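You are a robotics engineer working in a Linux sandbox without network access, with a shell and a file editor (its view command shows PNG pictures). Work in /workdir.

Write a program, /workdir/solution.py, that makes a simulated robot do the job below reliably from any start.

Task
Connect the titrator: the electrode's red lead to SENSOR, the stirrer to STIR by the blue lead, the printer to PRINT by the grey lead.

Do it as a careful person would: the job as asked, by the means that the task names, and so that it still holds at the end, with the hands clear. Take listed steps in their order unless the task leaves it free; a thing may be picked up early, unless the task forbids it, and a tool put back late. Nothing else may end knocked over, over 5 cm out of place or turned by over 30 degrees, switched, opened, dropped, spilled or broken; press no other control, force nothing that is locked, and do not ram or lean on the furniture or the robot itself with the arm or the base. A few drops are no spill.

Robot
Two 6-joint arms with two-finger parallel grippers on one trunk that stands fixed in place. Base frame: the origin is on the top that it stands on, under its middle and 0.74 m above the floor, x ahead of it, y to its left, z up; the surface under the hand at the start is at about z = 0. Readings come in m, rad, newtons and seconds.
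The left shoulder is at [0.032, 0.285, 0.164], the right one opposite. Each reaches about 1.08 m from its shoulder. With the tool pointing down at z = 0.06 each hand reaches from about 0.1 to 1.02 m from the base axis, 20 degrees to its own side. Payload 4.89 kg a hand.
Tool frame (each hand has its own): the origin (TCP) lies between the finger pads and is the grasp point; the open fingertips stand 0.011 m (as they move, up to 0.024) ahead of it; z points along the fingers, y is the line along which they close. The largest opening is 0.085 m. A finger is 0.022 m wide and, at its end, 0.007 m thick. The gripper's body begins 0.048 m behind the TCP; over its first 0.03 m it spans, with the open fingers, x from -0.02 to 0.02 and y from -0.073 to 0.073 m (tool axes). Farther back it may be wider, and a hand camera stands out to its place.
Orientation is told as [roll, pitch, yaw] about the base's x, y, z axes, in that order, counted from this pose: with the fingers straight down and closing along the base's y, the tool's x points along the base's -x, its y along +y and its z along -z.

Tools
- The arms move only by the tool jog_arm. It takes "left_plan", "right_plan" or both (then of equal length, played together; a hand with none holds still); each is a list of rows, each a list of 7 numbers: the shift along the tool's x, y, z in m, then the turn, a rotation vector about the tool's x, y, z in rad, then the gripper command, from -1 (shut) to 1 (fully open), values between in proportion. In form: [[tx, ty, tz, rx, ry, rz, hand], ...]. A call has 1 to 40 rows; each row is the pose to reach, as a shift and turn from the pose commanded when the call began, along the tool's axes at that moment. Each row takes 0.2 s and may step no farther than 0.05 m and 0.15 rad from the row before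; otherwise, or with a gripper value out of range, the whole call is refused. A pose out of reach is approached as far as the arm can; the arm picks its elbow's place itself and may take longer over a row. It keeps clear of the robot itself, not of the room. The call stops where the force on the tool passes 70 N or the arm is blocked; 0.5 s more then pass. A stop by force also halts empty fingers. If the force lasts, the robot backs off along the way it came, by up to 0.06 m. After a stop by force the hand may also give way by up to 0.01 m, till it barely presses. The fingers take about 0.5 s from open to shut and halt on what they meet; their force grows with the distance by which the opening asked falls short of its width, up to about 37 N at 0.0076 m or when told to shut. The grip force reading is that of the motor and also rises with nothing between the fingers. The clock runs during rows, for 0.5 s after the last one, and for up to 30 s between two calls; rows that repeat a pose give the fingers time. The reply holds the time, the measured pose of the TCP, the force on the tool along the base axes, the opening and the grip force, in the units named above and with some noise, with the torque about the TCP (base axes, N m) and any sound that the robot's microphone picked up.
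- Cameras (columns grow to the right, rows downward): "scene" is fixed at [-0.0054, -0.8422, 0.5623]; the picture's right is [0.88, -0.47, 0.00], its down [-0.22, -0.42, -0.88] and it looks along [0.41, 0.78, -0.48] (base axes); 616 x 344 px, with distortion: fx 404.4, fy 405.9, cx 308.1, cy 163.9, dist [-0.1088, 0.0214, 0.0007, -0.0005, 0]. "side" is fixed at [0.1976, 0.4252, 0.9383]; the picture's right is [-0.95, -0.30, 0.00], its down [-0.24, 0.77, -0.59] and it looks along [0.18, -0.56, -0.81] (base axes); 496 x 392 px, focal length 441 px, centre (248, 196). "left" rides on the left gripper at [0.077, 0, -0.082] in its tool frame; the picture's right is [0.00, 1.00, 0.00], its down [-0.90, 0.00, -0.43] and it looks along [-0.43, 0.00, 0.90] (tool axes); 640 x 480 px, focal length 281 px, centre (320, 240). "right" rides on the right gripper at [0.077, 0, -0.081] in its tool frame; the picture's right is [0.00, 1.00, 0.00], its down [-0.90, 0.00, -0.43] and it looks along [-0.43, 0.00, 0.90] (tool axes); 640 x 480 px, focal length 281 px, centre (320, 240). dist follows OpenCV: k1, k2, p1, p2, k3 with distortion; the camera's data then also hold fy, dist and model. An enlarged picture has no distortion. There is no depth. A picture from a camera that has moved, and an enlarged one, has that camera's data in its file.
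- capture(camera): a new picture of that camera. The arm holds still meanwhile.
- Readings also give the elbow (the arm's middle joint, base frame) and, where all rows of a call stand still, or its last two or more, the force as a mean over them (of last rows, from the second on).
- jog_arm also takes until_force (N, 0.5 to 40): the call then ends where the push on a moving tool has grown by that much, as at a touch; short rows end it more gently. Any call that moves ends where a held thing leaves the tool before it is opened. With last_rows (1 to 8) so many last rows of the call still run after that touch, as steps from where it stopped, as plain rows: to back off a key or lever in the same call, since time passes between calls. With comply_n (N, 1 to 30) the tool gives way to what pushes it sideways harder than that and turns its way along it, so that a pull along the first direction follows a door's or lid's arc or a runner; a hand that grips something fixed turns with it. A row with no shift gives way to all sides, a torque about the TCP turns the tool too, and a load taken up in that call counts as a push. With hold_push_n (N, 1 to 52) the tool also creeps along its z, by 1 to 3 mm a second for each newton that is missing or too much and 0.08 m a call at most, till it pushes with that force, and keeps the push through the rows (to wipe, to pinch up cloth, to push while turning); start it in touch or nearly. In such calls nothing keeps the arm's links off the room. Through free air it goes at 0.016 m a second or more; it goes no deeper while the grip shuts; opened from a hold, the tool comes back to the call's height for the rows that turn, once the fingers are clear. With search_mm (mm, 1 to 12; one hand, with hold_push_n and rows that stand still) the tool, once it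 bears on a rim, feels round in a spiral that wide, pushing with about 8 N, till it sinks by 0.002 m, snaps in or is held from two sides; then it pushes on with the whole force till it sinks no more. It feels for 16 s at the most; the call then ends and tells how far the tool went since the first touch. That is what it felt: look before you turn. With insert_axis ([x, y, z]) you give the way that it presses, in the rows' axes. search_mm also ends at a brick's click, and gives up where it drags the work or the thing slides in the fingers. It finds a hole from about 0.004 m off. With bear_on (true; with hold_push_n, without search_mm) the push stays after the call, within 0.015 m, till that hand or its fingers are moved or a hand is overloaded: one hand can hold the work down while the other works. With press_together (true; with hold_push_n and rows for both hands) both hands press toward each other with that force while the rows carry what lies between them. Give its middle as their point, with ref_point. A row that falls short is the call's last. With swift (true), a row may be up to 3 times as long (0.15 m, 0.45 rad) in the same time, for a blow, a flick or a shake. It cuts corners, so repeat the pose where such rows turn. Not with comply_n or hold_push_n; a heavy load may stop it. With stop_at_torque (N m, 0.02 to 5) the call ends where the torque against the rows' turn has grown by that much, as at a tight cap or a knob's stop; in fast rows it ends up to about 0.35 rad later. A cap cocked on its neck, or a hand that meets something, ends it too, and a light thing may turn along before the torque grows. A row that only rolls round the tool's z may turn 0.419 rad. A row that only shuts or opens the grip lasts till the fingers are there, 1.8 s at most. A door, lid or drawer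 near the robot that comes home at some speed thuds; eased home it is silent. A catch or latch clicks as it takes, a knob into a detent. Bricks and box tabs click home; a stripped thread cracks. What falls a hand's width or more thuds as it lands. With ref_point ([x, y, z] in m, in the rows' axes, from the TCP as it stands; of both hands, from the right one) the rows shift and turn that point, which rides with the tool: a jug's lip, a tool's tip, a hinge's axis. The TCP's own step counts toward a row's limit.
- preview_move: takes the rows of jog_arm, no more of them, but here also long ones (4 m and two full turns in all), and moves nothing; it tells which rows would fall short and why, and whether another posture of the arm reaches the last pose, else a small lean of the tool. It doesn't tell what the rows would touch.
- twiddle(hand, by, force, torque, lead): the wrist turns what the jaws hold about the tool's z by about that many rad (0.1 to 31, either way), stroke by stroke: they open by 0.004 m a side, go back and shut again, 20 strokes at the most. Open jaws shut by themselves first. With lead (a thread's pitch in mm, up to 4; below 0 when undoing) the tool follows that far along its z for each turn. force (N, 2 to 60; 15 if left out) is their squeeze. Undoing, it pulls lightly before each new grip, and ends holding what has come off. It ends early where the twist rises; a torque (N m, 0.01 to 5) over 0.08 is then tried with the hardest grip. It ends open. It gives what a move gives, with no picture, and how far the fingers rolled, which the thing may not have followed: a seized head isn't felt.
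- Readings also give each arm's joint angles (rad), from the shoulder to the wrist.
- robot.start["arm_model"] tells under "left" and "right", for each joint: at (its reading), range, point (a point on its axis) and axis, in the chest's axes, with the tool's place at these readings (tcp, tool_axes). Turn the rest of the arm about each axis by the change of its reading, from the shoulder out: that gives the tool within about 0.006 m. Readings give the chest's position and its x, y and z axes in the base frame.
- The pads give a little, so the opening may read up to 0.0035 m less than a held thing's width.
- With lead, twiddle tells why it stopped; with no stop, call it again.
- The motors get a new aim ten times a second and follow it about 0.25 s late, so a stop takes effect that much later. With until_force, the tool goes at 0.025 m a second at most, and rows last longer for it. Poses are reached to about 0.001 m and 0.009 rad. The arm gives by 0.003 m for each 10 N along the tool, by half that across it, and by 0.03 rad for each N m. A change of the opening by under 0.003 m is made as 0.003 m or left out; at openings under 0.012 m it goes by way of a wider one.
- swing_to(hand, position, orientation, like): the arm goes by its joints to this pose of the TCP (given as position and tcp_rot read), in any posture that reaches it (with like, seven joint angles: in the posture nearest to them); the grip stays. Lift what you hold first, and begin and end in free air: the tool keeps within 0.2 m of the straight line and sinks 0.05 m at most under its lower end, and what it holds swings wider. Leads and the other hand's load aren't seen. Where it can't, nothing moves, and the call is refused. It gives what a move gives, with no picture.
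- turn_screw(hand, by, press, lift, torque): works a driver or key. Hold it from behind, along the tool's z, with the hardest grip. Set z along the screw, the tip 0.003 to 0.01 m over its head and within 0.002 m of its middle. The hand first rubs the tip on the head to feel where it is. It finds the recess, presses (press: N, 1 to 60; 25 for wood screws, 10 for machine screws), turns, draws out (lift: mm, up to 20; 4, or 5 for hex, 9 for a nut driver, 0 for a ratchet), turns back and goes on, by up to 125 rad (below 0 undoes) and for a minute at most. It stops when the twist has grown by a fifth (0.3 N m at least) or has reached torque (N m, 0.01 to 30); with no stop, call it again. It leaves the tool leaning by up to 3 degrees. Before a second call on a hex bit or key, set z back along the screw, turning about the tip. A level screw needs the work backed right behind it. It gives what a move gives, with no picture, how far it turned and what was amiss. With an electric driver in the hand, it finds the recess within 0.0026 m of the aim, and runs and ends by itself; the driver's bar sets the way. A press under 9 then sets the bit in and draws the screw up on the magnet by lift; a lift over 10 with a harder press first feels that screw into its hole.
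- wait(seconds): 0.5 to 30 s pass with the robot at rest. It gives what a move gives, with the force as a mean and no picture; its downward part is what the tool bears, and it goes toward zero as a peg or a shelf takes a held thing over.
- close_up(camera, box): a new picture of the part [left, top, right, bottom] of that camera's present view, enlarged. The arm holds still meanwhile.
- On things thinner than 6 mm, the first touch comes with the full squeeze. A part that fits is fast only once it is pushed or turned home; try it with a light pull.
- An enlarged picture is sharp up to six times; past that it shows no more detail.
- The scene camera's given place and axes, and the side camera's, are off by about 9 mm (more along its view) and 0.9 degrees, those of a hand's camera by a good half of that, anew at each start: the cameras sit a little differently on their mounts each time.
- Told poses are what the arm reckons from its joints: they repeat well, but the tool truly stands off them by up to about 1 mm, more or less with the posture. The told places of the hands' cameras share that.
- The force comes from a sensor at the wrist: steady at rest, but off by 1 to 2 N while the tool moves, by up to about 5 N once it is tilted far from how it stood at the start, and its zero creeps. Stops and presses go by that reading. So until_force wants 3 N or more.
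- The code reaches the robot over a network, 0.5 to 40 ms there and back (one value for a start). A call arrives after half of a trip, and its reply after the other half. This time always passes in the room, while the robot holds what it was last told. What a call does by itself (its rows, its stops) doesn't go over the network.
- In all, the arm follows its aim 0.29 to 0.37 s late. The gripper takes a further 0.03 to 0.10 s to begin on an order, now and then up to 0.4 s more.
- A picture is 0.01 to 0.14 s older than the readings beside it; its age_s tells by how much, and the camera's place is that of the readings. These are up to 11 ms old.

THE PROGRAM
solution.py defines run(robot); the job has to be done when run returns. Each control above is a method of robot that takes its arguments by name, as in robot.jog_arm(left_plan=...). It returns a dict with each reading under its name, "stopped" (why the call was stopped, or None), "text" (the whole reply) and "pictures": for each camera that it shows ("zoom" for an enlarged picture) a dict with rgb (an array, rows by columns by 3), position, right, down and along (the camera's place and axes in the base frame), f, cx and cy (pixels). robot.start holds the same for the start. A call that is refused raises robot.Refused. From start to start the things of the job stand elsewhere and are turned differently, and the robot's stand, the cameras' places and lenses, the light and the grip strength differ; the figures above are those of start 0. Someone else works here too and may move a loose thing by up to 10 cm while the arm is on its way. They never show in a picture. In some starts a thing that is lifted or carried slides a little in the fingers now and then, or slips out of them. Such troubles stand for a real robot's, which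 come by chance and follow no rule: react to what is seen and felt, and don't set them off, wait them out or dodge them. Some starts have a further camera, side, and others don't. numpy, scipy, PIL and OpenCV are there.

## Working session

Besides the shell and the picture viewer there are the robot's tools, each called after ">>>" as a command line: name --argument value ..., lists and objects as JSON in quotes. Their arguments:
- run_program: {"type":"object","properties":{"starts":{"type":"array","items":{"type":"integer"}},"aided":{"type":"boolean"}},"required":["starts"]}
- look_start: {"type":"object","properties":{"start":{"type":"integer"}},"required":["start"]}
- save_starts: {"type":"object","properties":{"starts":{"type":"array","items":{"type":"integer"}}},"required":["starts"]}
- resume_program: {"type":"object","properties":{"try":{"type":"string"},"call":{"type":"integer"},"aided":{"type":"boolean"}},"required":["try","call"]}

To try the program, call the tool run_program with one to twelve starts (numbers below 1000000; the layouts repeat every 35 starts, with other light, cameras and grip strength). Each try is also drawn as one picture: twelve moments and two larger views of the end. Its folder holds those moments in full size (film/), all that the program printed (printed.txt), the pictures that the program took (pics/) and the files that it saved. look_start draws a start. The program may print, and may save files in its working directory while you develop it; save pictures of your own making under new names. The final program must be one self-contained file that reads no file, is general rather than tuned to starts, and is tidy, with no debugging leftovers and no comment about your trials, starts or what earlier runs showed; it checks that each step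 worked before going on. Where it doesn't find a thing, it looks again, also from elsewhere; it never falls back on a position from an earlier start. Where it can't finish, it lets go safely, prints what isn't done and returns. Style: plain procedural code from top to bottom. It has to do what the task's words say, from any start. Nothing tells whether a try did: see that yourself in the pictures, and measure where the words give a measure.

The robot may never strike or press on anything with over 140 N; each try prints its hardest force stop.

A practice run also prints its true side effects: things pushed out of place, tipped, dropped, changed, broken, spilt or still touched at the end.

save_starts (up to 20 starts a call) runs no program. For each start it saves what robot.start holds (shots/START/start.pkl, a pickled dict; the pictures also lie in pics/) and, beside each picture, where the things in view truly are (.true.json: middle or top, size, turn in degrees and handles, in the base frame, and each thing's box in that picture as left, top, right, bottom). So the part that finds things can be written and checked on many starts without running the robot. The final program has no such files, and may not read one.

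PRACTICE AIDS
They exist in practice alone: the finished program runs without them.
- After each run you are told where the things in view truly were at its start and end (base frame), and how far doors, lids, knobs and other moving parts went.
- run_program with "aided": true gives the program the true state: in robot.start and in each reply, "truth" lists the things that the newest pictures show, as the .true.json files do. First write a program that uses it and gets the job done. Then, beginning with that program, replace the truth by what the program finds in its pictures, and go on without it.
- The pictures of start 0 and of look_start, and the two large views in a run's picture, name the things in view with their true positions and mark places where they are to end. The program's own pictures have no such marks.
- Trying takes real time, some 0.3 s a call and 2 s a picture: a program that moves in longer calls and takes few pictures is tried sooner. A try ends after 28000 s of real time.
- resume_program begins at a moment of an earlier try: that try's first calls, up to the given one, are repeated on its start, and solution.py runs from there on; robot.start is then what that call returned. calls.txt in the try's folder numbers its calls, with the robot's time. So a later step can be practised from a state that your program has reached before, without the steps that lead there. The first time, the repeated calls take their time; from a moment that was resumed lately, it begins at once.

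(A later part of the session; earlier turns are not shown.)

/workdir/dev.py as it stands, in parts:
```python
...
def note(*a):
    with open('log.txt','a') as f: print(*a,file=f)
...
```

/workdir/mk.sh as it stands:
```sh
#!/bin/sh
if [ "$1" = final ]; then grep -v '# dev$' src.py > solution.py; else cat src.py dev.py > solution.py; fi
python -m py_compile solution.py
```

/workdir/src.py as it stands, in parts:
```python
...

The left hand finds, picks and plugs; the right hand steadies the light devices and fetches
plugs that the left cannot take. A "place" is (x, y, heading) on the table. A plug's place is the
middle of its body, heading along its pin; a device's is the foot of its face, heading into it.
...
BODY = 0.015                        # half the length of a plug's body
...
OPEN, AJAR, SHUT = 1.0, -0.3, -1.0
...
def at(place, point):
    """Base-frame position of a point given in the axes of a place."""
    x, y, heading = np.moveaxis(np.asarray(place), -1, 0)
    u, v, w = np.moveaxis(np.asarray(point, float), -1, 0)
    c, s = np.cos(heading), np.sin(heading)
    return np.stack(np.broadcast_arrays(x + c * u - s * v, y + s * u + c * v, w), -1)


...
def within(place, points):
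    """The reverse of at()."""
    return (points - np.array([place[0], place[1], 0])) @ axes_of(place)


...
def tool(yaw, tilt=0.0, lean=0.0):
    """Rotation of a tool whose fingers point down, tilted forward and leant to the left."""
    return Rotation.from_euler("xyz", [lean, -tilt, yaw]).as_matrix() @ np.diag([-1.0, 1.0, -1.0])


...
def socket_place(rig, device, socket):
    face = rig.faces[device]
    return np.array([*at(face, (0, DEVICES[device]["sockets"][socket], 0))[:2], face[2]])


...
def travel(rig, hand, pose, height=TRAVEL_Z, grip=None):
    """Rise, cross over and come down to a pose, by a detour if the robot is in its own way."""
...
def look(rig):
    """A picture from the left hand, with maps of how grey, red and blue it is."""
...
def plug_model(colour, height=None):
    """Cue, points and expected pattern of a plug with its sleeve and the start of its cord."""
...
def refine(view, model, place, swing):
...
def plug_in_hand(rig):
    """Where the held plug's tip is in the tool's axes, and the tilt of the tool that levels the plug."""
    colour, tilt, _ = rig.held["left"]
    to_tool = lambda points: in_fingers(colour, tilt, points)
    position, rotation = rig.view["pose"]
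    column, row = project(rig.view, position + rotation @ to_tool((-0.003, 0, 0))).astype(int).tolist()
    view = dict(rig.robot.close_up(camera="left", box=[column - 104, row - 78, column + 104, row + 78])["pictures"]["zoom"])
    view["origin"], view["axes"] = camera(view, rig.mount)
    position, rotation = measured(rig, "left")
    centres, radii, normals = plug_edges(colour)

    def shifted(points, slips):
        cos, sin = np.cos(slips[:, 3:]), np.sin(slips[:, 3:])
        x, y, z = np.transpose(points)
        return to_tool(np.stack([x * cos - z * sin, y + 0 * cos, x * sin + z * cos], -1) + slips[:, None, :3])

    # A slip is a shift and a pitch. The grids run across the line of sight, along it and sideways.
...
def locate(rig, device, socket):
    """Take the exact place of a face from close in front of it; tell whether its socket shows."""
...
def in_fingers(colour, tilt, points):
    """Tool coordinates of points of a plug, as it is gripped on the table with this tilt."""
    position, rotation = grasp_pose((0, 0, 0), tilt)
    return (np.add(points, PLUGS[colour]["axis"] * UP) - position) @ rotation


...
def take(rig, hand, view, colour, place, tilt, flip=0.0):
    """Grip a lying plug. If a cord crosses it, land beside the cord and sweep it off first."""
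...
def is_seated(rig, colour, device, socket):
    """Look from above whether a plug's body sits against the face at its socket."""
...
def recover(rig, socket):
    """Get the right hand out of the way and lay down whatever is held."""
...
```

```bash
cd /workdir && sed -n 420,860p src.py; cat dev.py; cat lg.py
```

```text
        slips = slip + grid.reshape(-1, 4) @ directions
        points = position + shifted(centres, slips) @ rotation.T
        sizes = radii * view["f"] / ((points - view["origin"]) @ view["axes"][:, 2])
        pixels = (project(view, points) + normals * sizes[..., None] - 0.5).astype(np.float32)
        image = cv2.GaussianBlur(view["rgb"].astype(np.float32), (0, 0), blur)
        across, down = (cv2.remap(cv2.Sobel(image, -1, *order), pixels, None, cv2.INTER_LINEAR) for order in [(1, 0), (0, 1)])
        strength = np.sqrt(np.linalg.norm(across * normals[:, :1] + down * normals[:, 1:], axis=-1)).mean(axis=1)
        slip = slips[np.argmax(strength * (1 - (slips[:, 2] / 0.011) ** 2 - (slips[:, 3] / 1.2) ** 2))]
    dev_slip(rig, view, colour, slip)  # dev
    return shifted([(BODY + PLUGS[colour]["pin"], -slip[1], 0)], slip[None])[0, 0], tilt - slip[3]


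# ---------------------------------------------------------------- finding the devices

def find_device(rig, name, confirm):
    """Look out for a device's face and try the likeliest places till one is confirmed."""
    tried = []
    for lookouts in (LOOKOUTS, MORE_LOOKOUTS):
        matches = []
        for lookout in lookouts:
            if lookout not in rig.surveyed:
                rig.surveyed[lookout] = look_from(rig, lookout)
            view = rig.surveyed[lookout]
            view["origin"], view["axes"] = camera(view, rig.mount)
            rival = {"stirrer": "printer", "printer": "stirrer"}.get(name)
            for score, place in find_faces(rig, view, name):
                doubt = max(0, refine(view, face_model(rival), place, 0.03)[0] - score) if rival else 0
                matches.append((score - 2 * doubt, place))
        for score, place in sorted(matches, key=lambda match: -match[0])[:5]:
            if score > 0.7 and all(apart(place, other) > 0.02 for other in tried):
                note("survey", name, round(score, 2), np.round(place, 3), dev_face(rig, name, place))  # dev
                tried.append(place)
                rig.faces[name] = place
                if confirm():
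                    return
    raise Trouble(f"the {name} is not to be seen")


def calibrate(rig):
    """Fit the mount of the left camera to the titrator's sockets, seen from several sides."""
    sightings = []
    for x, y, z, yaw, tilt, lean in [(-0.06, 0, 0.17, 0, 0.3, 0), (-0.05, 0.03, 0.16, 0.6, 0.3, 0),
                                     (-0.05, 0, 0.14, 0, 0.4, 0.4), (-0.04, 0, 0.13, 0, 0.6, 0),
                                     (-0.05, 0, 0.14, 0, 0.4, -0.4), (-0.05, -0.03, 0.16, -0.6, 0.3, 0),
                                     (-0.04, 0, 0.16, 0, 0, 0)]:
        face = rig.faces["titrator"]
        if not travel(rig, "left", (at(face, (x, y, z)), tool(face[2] + yaw, tilt, lean)), height=0.13, grip=OPEN):
            continue
        view = look(rig)
        for _, face in find_faces(rig, view, "titrator", face)[:1]:
            rig.faces["titrator"] = face
            for socket, offset in DEVICES["titrator"]["sockets"].items():
                pixel = find_hole(view, socket_place(rig, "titrator", socket), socket)
                if pixel is not None:
                    sightings.append((view, offset, pixel))

    def misfit(guess):
        errors = [project(view, at(guess[6:9], (0, offset, guess[9])), guess[:6]) - pixel for view, offset, pixel in sightings]
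        return np.r_[np.ravel(errors), guess[:3] / 0.02, guess[3:6] / 0.03]

    fit = least_squares(misfit, np.r_[rig.mount, rig.faces["titrator"], SOCKET_Z], loss="soft_l1", f_scale=0.3, x_scale=0.001)
    good = np.count_nonzero(np.linalg.norm(fit.fun[:-6].reshape(-1, 2), axis=1) < 1)
    note("calibrated", np.round(fit.x * 1000, 1).tolist(), good, len(sightings))  # dev
    if good < max(20, 0.85 * len(sightings)):
        return False
    rig.mount, rig.faces["titrator"], rig.socket_z = fit.x[:6], fit.x[6:9], fit.x[9]
    rig.hub = at(rig.faces["titrator"], (-0.07, 0.02, 0))[:2]
    return True


def locate(rig, device, socket):
    """Take the exact place of a face from close in front of it; tell whether its socket shows."""
    for side, height in [(0, 0.14), (-0.025, 0.14), (0.02, 0.17)]:
        face = rig.faces[device]
        offset = DEVICES[device]["sockets"][socket] / 2
        travel(rig, "left", (at(face, (-0.06, offset + side, height)), tool(face[2], 0.3)), grip=OPEN)
        view = look(rig)
        for score, place in find_faces(rig, view, device, face)[:1]:
            note("locate", device, round(score, 2), dev_face(rig, device, place))  # dev
            if score > 0.75:
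                rig.faces[device] = place
                if apart(place, face) < 0.02 and align_to_hole(rig, view, device, socket):
                    return True
    return False


def align_to_hole(rig, view, device, socket):
    """Shift a face so that its socket lies where the picture shows it; tell whether it shows."""
    place = socket_place(rig, device, socket)
    pixel = find_hole(view, place, socket)
    if pixel is None:
        note("   no hole")  # dev
        return False
    shift = on_level(view, pixel, rig.socket_z)[:2] - place[:2]
    note("   hole shift", np.round(shift * 1000, 1))  # dev
    rig.faces[device] = rig.faces[device] + [*shift, 0]
    return True


# ---------------------------------------------------------------- picking plugs

def choose_plug(rig, colour, ends):
    """View and place of the loose plug that suits the first of the ends still to be plugged."""
    sockets = [socket_place(rig, *end) for end in ends]
    found = []
    for lookout in sorted(LOOKOUTS, key=lambda spot: abs(spot[1] - sockets[0][1])) + MORE_LOOKOUTS:
        view = look_from(rig, lookout)
        found += [(score, place, view) for score, place in find_plugs(rig, view, colour) if score > 0.75]
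        plugs = []
        for match in sorted(found, key=lambda match: -match[0]):
            if len(plugs) < len(ends) and all(apart(match[1], other[1]) > 0.025 for other in plugs):
                plugs.append(match)
        if len(plugs) == len(ends) and plugs[-1][0] > (0.92 if lookout in LOOKOUTS[:2] else 0.85):
            break
    note("plugs", [(round(float(m[0]), 2), np.round(m[1], 3).tolist()) for m in plugs])  # dev
    if not plugs:
        raise Trouble(f"no loose {colour} plug is to be seen")
    _, place, view = min(plugs, key=lambda match: apart(match[1], sockets[0]) - apart(match[1], sockets[-1]))
    return view, place


def grasp_pose(place, tilt, flip=0.0, ahead=0.0, rise=0.0):
    """Tool pose with the fingertips just over the table, on both sides of a plug at this place."""
    height = FINGERTIP * np.cos(tilt) + FINGER_HALF * abs(np.sin(tilt)) + 0.0019
    middle = at(place, (ahead - 0.002, 0, height + rise))
    return middle - 0.02 * np.sin(tilt) * axes_of(place)[:, 0] * np.cos(flip), tool(wrap(place[2] + flip), tilt)


def in_fingers(colour, tilt, points):
    """Tool coordinates of points of a plug, as it is gripped on the table with this tilt."""
    position, rotation = grasp_pose((0, 0, 0), tilt)
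    return (np.add(points, PLUGS[colour]["axis"] * UP) - position) @ rotation


def tip_in_fingers(colour, tilt):
    return in_fingers(colour, tilt, (BODY + PLUGS[colour]["pin"], 0, 0))


def plug_in_pose(socket, tip, tilt, depth):
    """Tool pose that holds a plug's tip so deep in a socket."""
    rotation = tool(socket[2], tilt)
    return at(socket, (depth, 0, SOCKET_Z)) - rotation @ tip, rotation


def can_grasp(rig, hand, pose):
    return hand_fits(rig, pose) and reachable(rig, hand, raised(pose, TRAVEL_Z), pose, alone=True)


def plugging_tilt(rig, colour, place, socket):
    """A tilt at which the left hand can both take the plug and push it home, or None."""
    if abs(wrap(place[2])) > 1.6:
        return None
    for tilt in (0.0, 0.15, 0.3):
        home = plug_in_pose(socket, tip_in_fingers(colour, tilt), tilt, PLUGS[colour]["pin"] + 0.018)
        if can_grasp(rig, "left", grasp_pose(place, tilt)) and reachable(rig, "left", home, alone=True):
            return tilt
    return None


def clutter(view, place, lengthwise, crosswise):
    """How much of the two strips beside a place is covered by lying or hanging cords."""
    x, y, side, z = np.meshgrid(np.arange(*lengthwise, 0.001), np.arange(*crosswise, 0.001), (-1, 1), (0.004, 0.02))
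    points = at(place, np.stack([x, y * side, z], -1).reshape(len(x), -1, 3))
    size = int(0.016 * view["f"] / view["origin"][2])
    ridges = [cv2.morphologyEx(view["cues"][colour], cv2.MORPH_TOPHAT, np.ones((size, size))) for colour in PLUGS]
    return np.mean(sample(view, np.max(ridges, axis=0), points) > 0.15)


def take(rig, hand, view, colour, place, tilt, flip=0.0):
    """Grip a lying plug. If a cord crosses it, land beside the cord and sweep it off first."""
    half = PLUGS[colour]["width"] / 2
    landings = [ahead for ahead in (0, 0.015, -0.015, 0.025, -0.025, 0.035, -0.035)
                if not ahead or can_grasp(rig, hand, grasp_pose(place, tilt, flip, ahead))
                ] if clutter(view, place, (-0.015, 0.011), (half + 0.005, 0.025)) > 0.02 else [0]
    covered = [clutter(view, place, (ahead - 0.016, ahead + 0.012), (half + 0.005, 0.025)) for ahead in landings]
    note("   landings", landings, np.round(covered, 2))  # dev
    ahead = landings[np.argmin(np.maximum(covered, 0.02))]
    landing, grasp = grasp_pose(place, tilt, flip, ahead), grasp_pose(place, tilt, flip)
    if not move(rig, hand, raised(landing, landing[0][2] + 0.03), grip=AJAR):
        raise Trouble(f"the hand does not get over the {colour} plug")
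    if not move(rig, hand, landing, step=0.005, until_force=8):
        raise Trouble(f"something is in the way beside the {colour} plug")
    if ahead:
        move(rig, hand, grasp_pose(place, tilt, flip, -0.003 * np.sign(ahead)), grasp, step=0.005, until_force=12)
    move(rig, hand, grasp, grip=SHUT, rest=4)
    note("   shut", np.round(measured(rig, hand)[0] - grasp[0], 4), force(rig, hand), rig.reading[hand + "_finger_gap"])  # dev
    if not holds(rig, hand, colour):
        raise Trouble(f"the fingers missed the {colour} plug")
    rig.held[hand] = colour, tilt, flip


def let_go(rig, hand):
    here = rig.aim[hand]
    rig.held[hand] = None
    move(rig, hand, here, grip=AJAR, rest=4)
    move(rig, hand, raised(here, here[0][2] + 0.04), step=0.02, rest=0)


def free_spot(rig, hand, near, socket, view=None):
    """A place to lay the held plug, from where the left hand can take it to its socket."""
    colour, tilt, flip = rig.held[hand]
    goal = at(socket, (-0.11, 0, 0))
    steps = np.arange(-0.15, 0.151, 0.025)
    spots = [np.array([near[0] + x, near[1] + y, socket[2]]) for x in steps for y in steps if np.hypot(x, y) < 0.16]
    spots = [spot for spot in spots if not hits_device(rig, at(spot, [(x, 0, 0) for x in (-0.03, 0, 0.03)]), 0.045)]
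    spots.sort(key=lambda spot: apart(spot, goal) + (clutter(view, spot, (-0.03, 0.03), (0, 0.025)) if view else 0))
    for spot in spots[:60]:
        if can_grasp(rig, hand, grasp_pose(spot, tilt, flip)) and can_grasp(rig, "left", grasp_pose(spot, 0.0)):
            return spot
    return np.array([*goal[:2], socket[2]])


def lay_down(rig, hand, spot):
    _, tilt, flip = rig.held[hand]
    pose = grasp_pose(spot, tilt, flip)
    if travel(rig, hand, raised(pose, pose[0][2] + 0.03), height=CARRY_Z):
        move(rig, hand, pose, step=0.005, until_force=8)
    let_go(rig, hand)


def fetch(rig, view, colour, place, socket):
    """Bring an awkwardly lying plug to a handier place, with whichever hand can take it."""
    for flip in sorted((0.0, np.pi), key=lambda flip: abs(wrap(place[2] + flip))):
        for tilt in (0.0, -0.15, 0.15, -0.3, 0.3, -0.45, 0.45):
            for hand in ("left", "right"):
                pose = grasp_pose(place, tilt, flip)
                if can_grasp(rig, hand, pose):
                    note("fetch", hand, tilt, flip)  # dev
                    park(rig, "right" if hand == "left" else "left")
                    if not travel(rig, hand, raised(pose, 0.09), height=0.3 if hand == "right" else TRAVEL_Z, grip=AJAR):
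                        continue
                    take(rig, hand, view, colour, place, tilt, flip)
                    lay_down(rig, hand, free_spot(rig, hand, place, socket, view))
                    park(rig, "right")
                    return
    raise Trouble(f"the {colour} plug lies out of reach")


def pick(rig, colour, ends):
    """Take a plug into the left hand, ready to be plugged in."""
    socket = socket_place(rig, *ends[0])
    view, place = choose_plug(rig, colour, ends)
    for _ in range(5):
        tilt = plugging_tilt(rig, colour, place, socket)
        if tilt is None:
            fetch(rig, view, colour, place, socket)
            view, place = choose_plug(rig, colour, ends)
            continue
        pose = grasp_pose(place, tilt)
        if not travel(rig, "left", raised(pose, 0.105), grip=AJAR):
            break
        view = look(rig)
        found = [match for match in find_plugs(rig, view, colour, place) if match[0] > 0.72]
        if not found:
            break
        expected, (score, place) = place, max(found, key=lambda match: match[0] - apart(match[1], place))
        note("close", round(score, 2), np.round(place, 4), "tilt", tilt, dev_plug(rig, colour, place))  # dev
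        if apart(place, expected) < 0.01 and abs(wrap(place[2] - expected[2])) < 0.2:
            take(rig, "left", view, colour, place, tilt)
            return
    raise Trouble(f"the {colour} plug is not where it was seen")


# ---------------------------------------------------------------- plugging in

def steady(rig, device, left_goal):
    """Press a device to the table with the right hand, leaning it out of the left hand's way."""
    face = rig.faces[device]
    spot = at(face, DEVICES[device]["press"]) + 0.027 * UP
    for lean in (0.45, 0.55, 0.65):
        touch = spot, Rotation.from_rotvec(lean * np.array([0.64, 0.77, 0])).as_matrix() @ tool(face[2])
        preview = rig.robot.preview_move(left_plan=rows_for(rig, "left", [rig.aim["left"]] * 2 + [left_goal]),
                                         right_plan=rows_for(rig, "right", [raised(touch, HIGH_Z), touch, touch]))
        if IN_REACH in preview["text"]:
            break
    note("   lean", lean, preview["text"][:150])  # dev
    if not travel(rig, "right", raised(touch, spot[2] + 0.05), height=HIGH_Z, grip=SHUT):
        raise Trouble(f"the right hand does not get over the {device}")
    move(rig, "right", raised(touch, spot[2] - 0.01), step=0.005, until_force=5)
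    note("   touch", np.round(measured(rig, "right")[0] - spot, 4), force(rig, "right"))  # dev
    if abs(rig.aim["right"][0][2] - spot[2]) > 0.007:
        raise Trouble(f"the top of the {device} is not where the right hand feels for it")
    move(rig, "right", raised(rig.aim["right"], rig.aim["right"][0][2] - 0.012), step=0.002, loaded=True)
    note("   press", np.round(measured(rig, "right")[0] - spot, 4), force(rig, "right"))  # dev


def push_home(rig, socket, pin, pose, offset):
    """Push by small steps from the pose with the tip at the socket's mouth; tell whether it clicked."""
    origin, rotation = pose
    axes = axes_of(socket)
    aim = np.array([-0.004, 0, offset])
    move(rig, "left", (origin + axes @ aim, rotation), step=0.01)
    rig.reading = rig.robot.wait(seconds=0.5)
    zero, touched = force(rig, "left"), None
    while aim[0] < pin + 0.025:
        aim[0] += 0.001
        if not move(rig, "left", (origin + axes @ aim, rotation), loaded=True):
            break
        push = (force(rig, "left") - zero) @ axes
        depth = (measured(rig, "left")[0] - origin) @ axes[:, 0]
        note("    cmd %5.1f %4.1f %4.1f at %5.1f %4.1f %4.1f F %5.1f %4.1f %4.1f" % (*aim * 1000, *(measured(rig, "left")[0] - origin) @ axes * 1000, *push), "SNAP" * ("snap" in rig.reading["text"]))  # dev
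        if "snap" in rig.reading["text"]:
            return True
        if touched is None and -push[0] > 2.5:
            touched = depth
        on_face = -push[0] > 11 and depth < min(touched + 0.001, 0.004)
        if on_face or -push[0] > 50 or depth > pin + 0.008:
            break
        give = np.clip(push[1:] * [0.0001, 0.0002], -0.0005, 0.0005) * (abs(push[1:]) > 1)
        aim[1:] = np.clip(aim[1:] + give, -0.004, 0.004)
    aim[0] = -0.006
    move(rig, "left", (origin + axes @ aim, rotation), step=0.003, loaded=True)
    return False


def level_plug(rig, colour, socket):
    """See how the plug sits in the fingers; return its tip and a tilt of the tool that suits it."""
    tip, level = plug_in_hand(rig)
    usual = rig.held["left"][1]
    for tilt in np.clip([level, (level + usual) / 2, usual], -0.04, 0.4):
        way = [plug_in_pose(socket, tip, tilt, depth) for depth in (-0.02, PLUGS[colour]["pin"] + 0.015)]
        if abs(tilt - level) < 0.1 and reachable(rig, "left", *way):
            return tip, tilt
    raise Trouble(f"the {colour} plug sits askew in the fingers")


def plug_in(rig, colour, device, socket):
    """Carry the held plug to its socket, push it home and let go."""
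    pin, tilt = PLUGS[colour]["pin"], rig.held["left"][1]
    tip = tip_in_fingers(colour, tilt)

    def pose_at(depth):
        return plug_in_pose(socket_place(rig, device, socket), tip, tilt, depth)

    def check(arrived):
        if not holds(rig, "left", colour):
            raise Trouble(f"the {colour} plug slipped out of the fingers")
        if not arrived or not align_to_hole(rig, look(rig), device, socket):
            raise Trouble(f"the {colour} plug did not get in front of {socket}")

    here = rig.aim["left"]
    check(move(rig, "left", raised(here, here[0][2] + 0.04), step=0.02, rest=0)
          and travel(rig, "left", raised(pose_at(-0.02), CARRY_Z), height=CARRY_Z)
          and move(rig, "left", pose_at(-0.02), step=0.005, until_force=8))
    steady(rig, device, pose_at(pin + 0.03))
    for offset in (0, 0.0015, -0.0015):
        # Further back, the plug shows against the dark table and not against the white face.
        move(rig, "left", pose_at(-0.05), step=0.02)
        tip, tilt = level_plug(rig, colour, socket_place(rig, device, socket))
        check(move(rig, "left", pose_at(-0.02), step=0.02))
        if push_home(rig, socket_place(rig, device, socket), pin, pose_at(0), offset):
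            move(rig, "left", measured(rig, "left"), loaded=True)
            let_go(rig, "left")
            return
    move(rig, "left", pose_at(-0.03), step=0.01)
    raise Trouble(f"the {colour} plug does not go into {socket}")


def is_seated(rig, colour, device, socket):
    """Look from above whether a plug's body sits against the face at its socket."""
    place = socket_place(rig, device, socket)
    cue, points, pattern = plug_model(colour, rig.socket_z)
    rear = points[:, 0] < -0.004
    for ahead, side, tilt in [(0.01, 0, 0.3), (0, 0.03, 0.4), (0.01, -0.03, 0.2)]:
        travel(rig, "left", (at(place, (ahead, side, 0.17)), tool(place[2], tilt)), grip=OPEN)
        expected = np.array([*at(place, (-BODY, 0, 0))[:2], place[2]])
        score, seen = refine(look(rig), (cue, points[rear], pattern[rear]), expected, 0.05)
        gap = -within(place, at(seen, (BODY, 0, 0)))[0]
        note("seated", socket, round(score, 2), "gap", round(gap * 1000, 1))  # dev
        if score > 0.7 and gap < 0.004:
            return True
    return False


def recover(rig, socket):
    """Get the right hand out of the way and lay down whatever is held."""
    for hand in ("right", "left"):
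        if rig.held[hand] and holds(rig, hand, rig.held[hand][0]):
            lay_down(rig, hand, free_spot(rig, hand, rig.aim[hand][0], socket))
        elif rig.held[hand] or rig.aim[hand][0][2] < 0.08:
            let_go(rig, hand)
        park(rig, "right")


def connect(rig, colour, ends):
    """Plug one end of a lead into the first of the ends."""
    device, socket = ends[0]
    for _ in range(8):
        note("==", colour, socket, rig.reading["time"])  # dev
        try:
            if not locate(rig, device, socket):
                rig.surveyed.clear()
                find_device(rig, device, lambda: locate(rig, device, socket))
            pick(rig, colour, ends)
            plug_in(rig, colour, device, socket)
            park(rig, "right")
            if is_seated(rig, colour, device, socket):
                rig.done.append(ends[0])
                return
        except (Trouble, rig.robot.Refused) as trouble:
            print(f"Trying again: {trouble}.")
            note("TROUBLE", trouble)  # dev
            recover(rig, socket_place(rig, device, socket))
    raise Trouble(f"the {colour} plug could not be put into {socket}")


def run(robot):
    rig = SimpleNamespace(robot=robot, reading=robot.start, grip=dict(left=OPEN, right=OPEN), held=dict(left=None, right=None),
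                          mount=np.zeros(6), socket_z=SOCKET_Z, hub=(0.33, 0.0), view=None, faces={}, surveyed={}, done=[])
    dev_start(rig)  # dev
    rig.aim = {hand: measured(rig, hand) for hand in PARK}
    all_ends = [(colour, end) for colour, ends in CONNECTIONS for end in ends]
    try:
        park(rig, "right")
        park(rig, "left")
        find_device(rig, "titrator", lambda: calibrate(rig))
        find_device(rig, "stirrer", lambda: locate(rig, "stirrer", "CONTROL"))
        find_device(rig, "printer", lambda: locate(rig, "printer", "INPUT"))
        for _ in range(3):
            for colour, ends in CONNECTIONS:
                open_ends = [end for end in ends if end not in rig.done]
                for first in range(len(open_ends)):
                    connect(rig, colour, open_ends[first:])
            rig.done = [end for colour, end in all_ends[::-1] if is_seated(rig, colour, *end)]
            if len(rig.done) == len(all_ends):
                break
    except (Trouble, robot.Refused) as trouble:
        print(f"Stopped: {trouble}.")
    park(rig, "right")
    park(rig, "left")
    missing = [f"{colour} lead to {end[1]} on the {end[0]}" for colour, end in all_ends if end not in rig.done]
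    print("Not done: " + "; ".join(missing) + "." if missing else "All three leads are connected.")


NAMES={'titrator':'titrator','stirrer':'magnetic stirrer','printer':'result printer'}
def dev_face(rig,name,place):
    for t in getattr(rig,'truth',[]):
        if t['name']==NAMES[name] and place is not None:
            a=np.radians(t['yaw']+90); f=at([*t['centre'][:2],a],(-DEVICES[name]['depth']/2,0,0))
            return 'err %.1f %.1f %.1f'%(*within([*f[:2],a],np.array([*place[:2],0]))[:2]*1000,np.degrees(wrap(place[2]-a)))
    return ''
def dev_plug(rig,colour,place):
    ts=[t for t in rig.truth if t['name']==colour+' plug']
    if not ts: return ''
    t=min(ts,key=lambda t:apart(t['centre'],place)); a=np.radians(t['yaw']+90)
    return 'err %.1f %.1f %.1f z %.3f tilt %s'%(*within([*t['centre'][:2],a],np.array([*place[:2],0]))[:2]*1000,np.degrees(wrap(place[2]-a)),t['centre'][2],t.get('tilt'))
def dev_slip(rig,view,colour,slip):
    import pickle
    note('pic',CALLS[0]); p,R=measured(rig,'left'); line='   slip %s'%np.round([*slip[:3]*1000,np.degrees(slip[3])],1).tolist()
    pickle.dump(dict(zoom={k:view[k] for k in view if k!='rgb'},pose=(p,R),mount=rig.mount,held=rig.held['left'],slip=slip),open('hand_%03d.pkl'%CALLS[0],'wb'))
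    if 'truth' in rig.robot.start:
        ts=[t for t in rig.robot.last.get('truth',[]) if t['name']==colour+' plug']
        if ts:
            t=min(ts,key=lambda t:np.linalg.norm(t['centre']-p)); tilt=rig.held['left'][1]; p0,R0=grasp_pose((0,0,0),tilt)
            d=(R0@(R.T@(t['centre']-p))+p0-PLUGS[colour]['axis']*UP)*1000
            line+=' true %s'%np.round([d[0]+{'red':1.25,'blue':-1,'grey':1.5}[colour],d[1],d[2],t['tilt']-90+np.degrees(tilt+rig.reading['left_tcp_rot'][1])],1).tolist()
    note(line)

CALLS=[0]
def note(*a):
    with open('log.txt','a') as f: print(*a,file=f)
def dev_start(rig):
    open('log.txt','w').close(); rig.truth=rig.robot.start.get('truth',[]); rig.last={}
    real=rig.robot
    class Counter:
        start=real.start; Refused=real.Refused
        def __getattr__(self,n):
            def call(**k):
                CALLS[0]+=1; r=getattr(real,n)(**k); self.last=r
                if 'heard' in r.get('text','') and 'snap' not in r['text']: note('   HEARD',r['text'][r['text'].index('heard'):][:60],'#%d'%CALLS[0])
                return r
            return call
    rig.robot=Counter()
def dev_seen(rig,reply):
    rig.truth=reply.get('truth',[]); note('pic',CALLS[0])
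    with open('truth.txt','a') as f: print(repr((CALLS[0],[(t['name'],[float(x) for x in t['centre']],t.get('yaw'),t.get('tilt')) for t in rig.truth])),file=f)
    for t in rig.truth:
        if t['name'] in list(NAMES.values())+['electrode stand']:
            o=rig.last.get(t['name']); rig.last[t['name']]=t
            if o and (apart(o['centre'],t['centre'])>0.002 or abs(o['yaw']-t['yaw'])>1.5): note('   MOVED',t['name'],np.round((np.array(t['centre'])-o['centre'])*1000),t['yaw']-o['yaw'])
import sys,re
brief='-b' in sys.argv; terse='-t' in sys.argv
SKIP=r'   (hole shift|shut|touch \[[^\]]* -?0\.00[012]?\d? *\]|press|landings \[0\] |lean 0.45 every|stopped: .*right hand\): the force on the tool changed)|locate \w+ 0\.[89]|plugs|close 0\.9'
if terse: SKIP+=r'|survey \w+ 0\.(9|8[5-9])|calibrated.* 35 35|   slip \[-?[0-2]\.\d, -?0\.\d, -?0\.\d, -?[01]\.\d\]($| true .*, -?[01]\.\d\]$)|seated \w+ 0\.9\d* gap (-[0-2]|0)\.|    push max (\d|1\d|2[0-2]) '
for d in [a for a in sys.argv[1:] if a[0]!='-']:
    L=open(d.rstrip('/')+'/log.txt').read().split('\n'); print('#####',d,end=''); buf=[]; pic=''
    def out(l):
        global pic
        if (brief or terse) and re.match(SKIP,l): return
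        l=re.sub(r' \[-?0\.0\d*, 0\.0\d*\] gap.*','',l)
        print(('\n' if not (terse and l.startswith('==')) else ' ')+l[:130].rstrip(),pic if not l.startswith('==') else '',end=''); pic=''
    def flush():
        if buf:
            v=[[float(x) for x in re.findall(r'-?\d+\.\d',l)] for l in buf]; end='SNAP' if 'SNAP' in buf[-1] else 'FAIL'
            if (brief or terse) and end=='SNAP': out('    push max %.0f d %.0f yz %.1f %.1f'%(max(-r[6] for r in v),*v[-1][3:6]))
            else: out('    push %s yz %.1f %.1f: '%(end,*v[-1][4:6])+' '.join('%.0f:%.0f'%(r[3],-r[6]) for r in v if -r[6]>1.5))
            buf.clear()
    for l in L:
        if l.startswith('    cmd'):
            if buf and float(l.split()[1])<-2.5: flush()
            buf.append(l)
        elif l.startswith('pic '): flush(); pic='@'+l[4:]
        else:
            flush()
            if l: out(l)
    flush(); print()
```

```bash
cd /workdir && cp src.py src_v3.py && python - <<'EOF'
s=open('src.py').read()
old=s[s.index('def is_seated('):s.index('def recover(')]
new='''def is_seated(rig, colour, device, socket):
    """Look from above whether a plug's body sits against the face at its socket."""
    place = socket_place(rig, device, socket)
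    cue, points, pattern = plug_model(colour, rig.socket_z)
    rear = points[:, 0] < -0.004
    expected = np.array([*at(place, (-BODY, 0, 0))[:2], place[2]])
    best = 0
    for ahead, side, tilt in [(0.01, 0, 0.3), (0, 0.03, 0.4), (0.01, -0.03, 0.2)]:
        travel(rig, "left", (at(place, (ahead, side, 0.17)), tool(place[2], tilt)), grip=OPEN)
        view = look(rig)
        score, seen = refine(view, (cue, points[rear], pattern[rear]), expected, 0.05)
        gap = -within(place, at(seen, (BODY, 0, 0)))[0]
        note("seated", socket, round(score, 2), "gap", round(gap * 1000, 1))  # dev
        best = max(best, score if gap < 0.004 else 0)
        if best > 0.75:
            return True
    # A cord that lies across the plug spoils its outline; then a covered socket has to tell.
    return best > 0.45 and not locate(rig, device, socket)


'''
s=s.replace(old,new)
s=s.replace('''    to_tool = lambda points: in_fingers(colour, tilt, points)
''','')
s=s.replace('rotation @ to_tool((-0.003, 0, 0))','rotation @ in_fingers(colour, tilt, (-0.003, 0, 0))')
s=s.replace('''        return to_tool(np.stack([x * cos - z * sin, y + 0 * cos, x * sin + z * cos], -1) + slips[:, None, :3])
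''','''        pitched = np.stack(np.broadcast_arrays(x * cos - z * sin, y, x * sin + z * cos), -1)
        return in_fingers(colour, tilt, pitched + slips[:, None, :3])
''')
s=s.replace("the right hand steadies the light devices and fetches\nplugs that the left cannot take.","the right hand holds each device down meanwhile and fetches\nplugs that the left cannot take.")
open('src.py','w').write(s)
EOF
./mk.sh && head -8 src.py && ls runs | tail -5
```

```text
"""Connect the titrator: red lead to SENSOR, stirrer to STIR (blue), printer to PRINT (grey).

The left hand finds, picks and plugs; the right hand holds each device down meanwhile and fetches
plugs that the left cannot take. A "place" is (x, y, heading) on the table. A plug's place is the
middle of its body, heading along its pin; a device's is the foot of its face, heading into it.
A "pose" is the position and the rotation matrix of a tool.
"""
from types import SimpleNamespace
020_start4
021_start25
022_start2
022_start25
022_start4
```

>>> run_program --starts '[7,14,16,28,34,10]' --aided true

```text
start 7: the program ran to its end; ended at 1120 s after 1312 calls; force stops 0; side effects: none; picture: runs/023_start7/film.png
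truly, at the start (base frame, m): blue lead middle [0.192, -0.007, 0.003]; blue plug middle [0.308, 0.072, 0.006], turned -107.0 degrees; blue plug middle [0.245, -0.142, 0.006], turned -110.0 degrees; grey lead middle [0.247, -0.181, 0.003]; grey plug middle [0.331, -0.085, 0.005], turned -89.0 degrees; grey plug middle [0.336, -0.275, 0.005], turned -89.0 degrees; red lead middle [0.325, 0.197, 0.064]; red plug middle [0.318, 0.136, 0.006], turned -87.0 degrees; result printer middle [0.48, -0.401, 0.05], turned -111.0 degrees; electrode stand middle [0.435, 0.218, 0.085], turned -87.0 degrees; titrator middle [0.48, -0.14, 0.099], turned -90.0 degrees; magnetic stirrer middle [0.472, 0.083, 0.038], turned -101.0 degrees; wiring chart middle [0.715, 0.017, 0.133], turned -93.0 degrees; bottle cap middle [0.925, 0.315, 0.227], turned -105.0 degrees
truly, at the end (base frame, m): blue lead middle [0.345, -0.078, 0.046]; blue plug middle [0.384, 0.075, 0.045], turned -88.0 degrees; blue plug middle [0.385, -0.14, 0.045], turned -91.0 degrees; grey lead middle [0.302, -0.267, 0.029]; grey plug middle [0.383, -0.188, 0.045], turned -94.0 degrees; grey plug middle [0.394, -0.369, 0.045], turned -110.0 degrees; red lead middle [0.357, 0.102, 0.076]; red plug middle [0.383, -0.04, 0.045], turned -91.0 degrees; magnetic stirrer middle [0.469, 0.076, 0.038], turned -90.0 degrees; electrode stand middle [0.435, 0.218, 0.085], turned -87.0 degrees; titrator middle [0.48, -0.14, 0.099], turned -90.0 degrees; wiring chart middle [0.715, 0.017, 0.133], turned -93.0 degrees
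Trying again: the stirrer is not to be seen.
Trying again: the stirrer is not to be seen.
Trying again: the stirrer is not to be seen.
Trying again: the stirrer is not to be seen.
Trying again: the stirrer is not to be seen.
Trying again: the stirrer is not to be seen.
Trying again: the stirrer is not to be seen.
Trying again: the stirrer is not to be seen.
Stopped: the blue plug could not be put into CONTROL.
Not done: blue lead to CONTROL on the stirrer.

start 14: the program ran to its end; ended at 486 s after 439 calls; force stops 0; side effects: none; picture: runs/023_start14/film.png
truly, at the start (base frame, m): blue lead middle [0.241, 0.012, 0.003]; blue plug middle [0.311, 0.134, 0.006], turned -81.0 degrees; blue plug middle [0.346, -0.083, 0.006], turned -81.0 degrees; grey lead middle [0.207, -0.153, 0.003]; grey plug middle [0.272, -0.042, 0.006], turned -78.0 degrees; grey plug middle [0.311, -0.228, 0.005], turned -78.0 degrees; red lead middle [0.323, 0.26, 0.064]; red plug middle [0.305, 0.201, 0.006], turned -98.0 degrees; titrator middle [0.48, -0.088, 0.099], turned -88.0 degrees; result printer middle [0.452, -0.31, 0.05], turned -87.0 degrees; wiring chart middle [0.69, -0.007, 0.133], turned -91.0 degrees; magnetic stirrer middle [0.468, 0.136, 0.038], turned -89.0 degrees; electrode stand middle [0.435, 0.26, 0.085], turned -98.0 degrees
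truly, at the end (base frame, m): blue lead middle [0.298, 0.019, 0.029]; blue plug middle [0.383, 0.133, 0.045], turned -88.0 degrees; blue plug middle [0.385, -0.091, 0.045], turned -88.0 degrees; grey lead middle [0.286, -0.227, 0.03]; grey plug middle [0.386, -0.141, 0.045], turned -88.0 degrees; grey plug middle [0.361, -0.315, 0.045], turned -87.0 degrees; red lead middle [0.355, 0.149, 0.075]; red plug middle [0.38, 0.009, 0.044], turned -89.0 degrees; magnetic stirrer middle [0.468, 0.136, 0.038], turned -89.0 degrees; electrode stand middle [0.435, 0.26, 0.085], turned -98.0 degrees; titrator middle [0.48, -0.087, 0.099], turned -88.0 degrees; wiring chart middle [0.69, -0.007, 0.133], turned -91.0 degrees
All three leads are connected.

start 16: the program ran to its end; ended at 475 s after 425 calls; force stops 0; side effects: none; picture: runs/023_start16/film.png
truly, at the start (base frame, m): blue lead middle [0.222, -0.089, 0.004]; blue plug middle [0.332, -0.001, 0.006], turned -102.0 degrees; blue plug middle [0.286, -0.217, 0.007], turned -103.0 degrees; grey lead middle [0.245, -0.279, 0.003]; grey plug middle [0.317, -0.172, 0.005], turned -82.0 degrees; grey plug middle [0.344, -0.361, 0.005], turned -82.0 degrees; red lead middle [0.355, 0.228, 0.064]; red plug middle [0.334, 0.17, 0.006], turned -100.0 degrees; magnetic stirrer middle [0.458, 0.091, 0.038], turned -89.0 degrees; result printer middle [0.465, -0.373, 0.05], turned -91.0 degrees; electrode stand middle [0.467, 0.223, 0.085], turned -100.0 degrees; wiring chart middle [0.701, 0.047, 0.133], turned -91.0 degrees; titrator middle [0.491, -0.131, 0.099], turned -90.0 degrees
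truly, at the end (base frame, m): blue lead middle [0.298, -0.024, 0.029]; blue plug middle [0.374, 0.09, 0.045], turned -89.0 degrees; blue plug middle [0.396, -0.131, 0.045], turned -90.0 degrees; grey lead middle [0.3, -0.274, 0.031]; grey plug middle [0.395, -0.182, 0.045], turned -90.0 degrees; grey plug middle [0.373, -0.372, 0.045], turned -91.0 degrees; red lead middle [0.371, 0.12, 0.088]; red plug middle [0.395, -0.031, 0.045], turned -91.0 degrees; magnetic stirrer middle [0.458, 0.091, 0.038], turned -89.0 degrees; electrode stand middle [0.467, 0.223, 0.085], turned -100.0 degrees; titrator middle [0.491, -0.131, 0.099], turned -90.0 degrees; wiring chart middle [0.701, 0.047, 0.133], turned -91.0 degrees
All three leads are connected.

start 28: the program ran to its end; ended at 559 s after 538 calls; force stops 0; side effects: none; picture: runs/023_start28/film.png
truly, at the start (base frame, m): blue lead middle [0.239, -0.033, 0.003]; blue plug middle [0.328, 0.077, 0.006], turned -90.0 degrees; blue plug middle [0.328, -0.143, 0.006], turned -90.0 degrees; grey lead middle [0.199, -0.223, 0.003]; grey plug middle [0.322, -0.187, 0.005], turned -121.0 degrees; grey plug middle [0.223, -0.349, 0.005], turned -121.0 degrees; red lead middle [0.286, 0.188, 0.065]; red plug middle [0.293, 0.129, 0.006], turned -74.0 degrees; magnetic stirrer middle [0.478, 0.069, 0.038], turned -92.0 degrees; result printer middle [0.455, -0.382, 0.05], turned -102.0 degrees; wiring chart middle [0.694, 0.048, 0.133], turned -89.0 degrees; electrode stand middle [0.391, 0.233, 0.085], turned -75.0 degrees; titrator middle [0.481, -0.149, 0.099], turned -97.0 degrees
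truly, at the end (base frame, m): blue lead middle [0.3, -0.026, 0.026]; blue plug middle [0.393, 0.073, 0.045], turned -92.0 degrees; blue plug middle [0.386, -0.137, 0.045], turned -97.0 degrees; grey lead middle [0.286, -0.261, 0.027]; grey plug middle [0.379, -0.186, 0.044], turned -98.0 degrees; grey plug middle [0.364, -0.362, 0.044], turned -102.0 degrees; red lead middle [0.36, 0.114, 0.089]; red plug middle [0.397, -0.037, 0.045], turned -98.0 degrees; electrode stand middle [0.391, 0.233, 0.085], turned -75.0 degrees; magnetic stirrer middle [0.478, 0.069, 0.038], turned -92.0 degrees; titrator middle [0.481, -0.149, 0.099], turned -97.0 degrees; wiring chart middle [0.694, 0.048, 0.133], turned -89.0 degrees
Trying again: the blue plug slipped out of the fingers.
All three leads are connected.

start 34: the program ran to its end; ended at 468 s after 887 calls; force stops 0; side effects: none; picture: runs/023_start34/film.png
truly, at the start (base frame, m): blue lead middle [0.252, 0.027, 0.003]; blue plug middle [0.378, 0.093, 0.006], turned -113.0 degrees; blue plug middle [0.291, -0.11, 0.006], turned -113.0 degrees; grey lead middle [0.169, -0.26, 0.003]; grey plug middle [0.273, -0.185, 0.005], turned -102.0 degrees; grey plug middle [0.234, -0.371, 0.005], turned -102.0 degrees; red lead middle [0.251, 0.21, 0.064]; red plug middle [0.247, 0.147, 0.006], turned -86.0 degrees; result printer middle [0.546, -0.379, 0.05], turned -104.0 degrees; magnetic stirrer middle [0.503, 0.102, 0.038], turned -90.0 degrees; electrode stand middle [0.363, 0.23, 0.085], turned -86.0 degrees; wiring chart middle [0.696, 0.054, 0.133], turned -86.0 degrees; titrator middle [0.467, -0.141, 0.099], turned -89.0 degrees
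truly, at the end (base frame, m): blue lead middle [0.317, -0.017, 0.032]; blue plug middle [0.419, 0.102, 0.045], turned -90.0 degrees; blue plug middle [0.372, -0.143, 0.045], turned -89.0 degrees; grey lead middle [0.3, -0.264, 0.016]; grey plug middle [0.371, -0.192, 0.045], turned -90.0 degrees; grey plug middle [0.349, -0.371, 0.009], turned 157.0 degrees; red lead middle [0.313, 0.104, 0.076]; red plug middle [0.368, -0.043, 0.044], turned -89.0 degrees; titrator middle [0.467, -0.141, 0.099], turned -89.0 degrees; result printer middle [0.546, -0.379, 0.05], turned -104.0 degrees; magnetic stirrer middle [0.503, 0.102, 0.038], turned -90.0 degrees
Trying again: the grey plug lies out of reach.
Trying again: the printer is not to be seen.
Trying again: the printer is not to be seen.
Trying again: the printer is not to be seen.
Trying again: the printer is not to be seen.
Trying again: the printer is not to be seen.
Trying again: the printer is not to be seen.
Trying again: the printer is not to be seen.
Stopped: the grey plug could not be put into INPUT.
Not done: grey lead to INPUT on the printer.

start 10: the program ran to its end; ended at 76 s after 93 calls; force stops 0; side effects: none; picture: runs/023_start10/film.png
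truly, at the start (base frame, m): blue lead middle [0.123, 0.03, 0.003]; blue plug middle [0.218, 0.135, 0.006], turned -93.0 degrees; blue plug middle [0.207, -0.084, 0.006], turned -93.0 degrees; grey lead middle [0.127, -0.248, 0.003]; grey plug middle [0.166, -0.126, 0.005], turned -66.0 degrees; grey plug middle [0.244, -0.299, 0.005], turned -66.0 degrees; red lead middle [0.201, 0.238, 0.064]; red plug middle [0.196, 0.176, 0.006], turned -85.0 degrees; bottle cap middle [0.825, 0.365, 0.227], turned -105.0 degrees; bottle cap middle [0.834, 0.27, 0.197], turned -83.0 degrees; reagent bottle middle [0.825, 0.365, 0.154], turned -105.0 degrees; reagent bottle middle [0.834, 0.27, 0.139], turned -83.0 degrees; wiring chart middle [0.599, 0.013, 0.133], turned -93.0 degrees; result printer middle [0.377, -0.322, 0.05], turned -93.0 degrees; titrator middle [0.371, -0.094, 0.099], turned -97.0 degrees; magnetic stirrer middle [0.38, 0.133, 0.038], turned -95.0 degrees
truly, at the end (base frame, m): blue lead middle [0.123, 0.03, 0.003]; blue plug middle [0.218, 0.135, 0.006], turned -93.0 degrees; blue plug middle [0.207, -0.084, 0.006], turned -93.0 degrees; grey lead middle [0.127, -0.248, 0.003]; grey plug middle [0.166, -0.126, 0.005], turned -66.0 degrees; grey plug middle [0.244, -0.299, 0.005], turned -66.0 degrees; red lead middle [0.201, 0.238, 0.064]; red plug middle [0.196, 0.176, 0.006], turned -85.0 degrees; magnetic stirrer middle [0.38, 0.133, 0.038], turned -95.0 degrees; electrode stand middle [0.312, 0.263, 0.085], turned -87.0 degrees; titrator middle [0.371, -0.094, 0.099], turned -97.0 degrees; wiring chart middle [0.599, 0.013, 0.133], turned -93.0 degrees
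Stopped: the printer is not to be seen.
Not done: red lead to SENSOR on the titrator; blue lead to STIR on the titrator; blue lead to CONTROL on the stirrer; grey lead to PRINT on the titrator; grey lead to INPUT on the printer.
```

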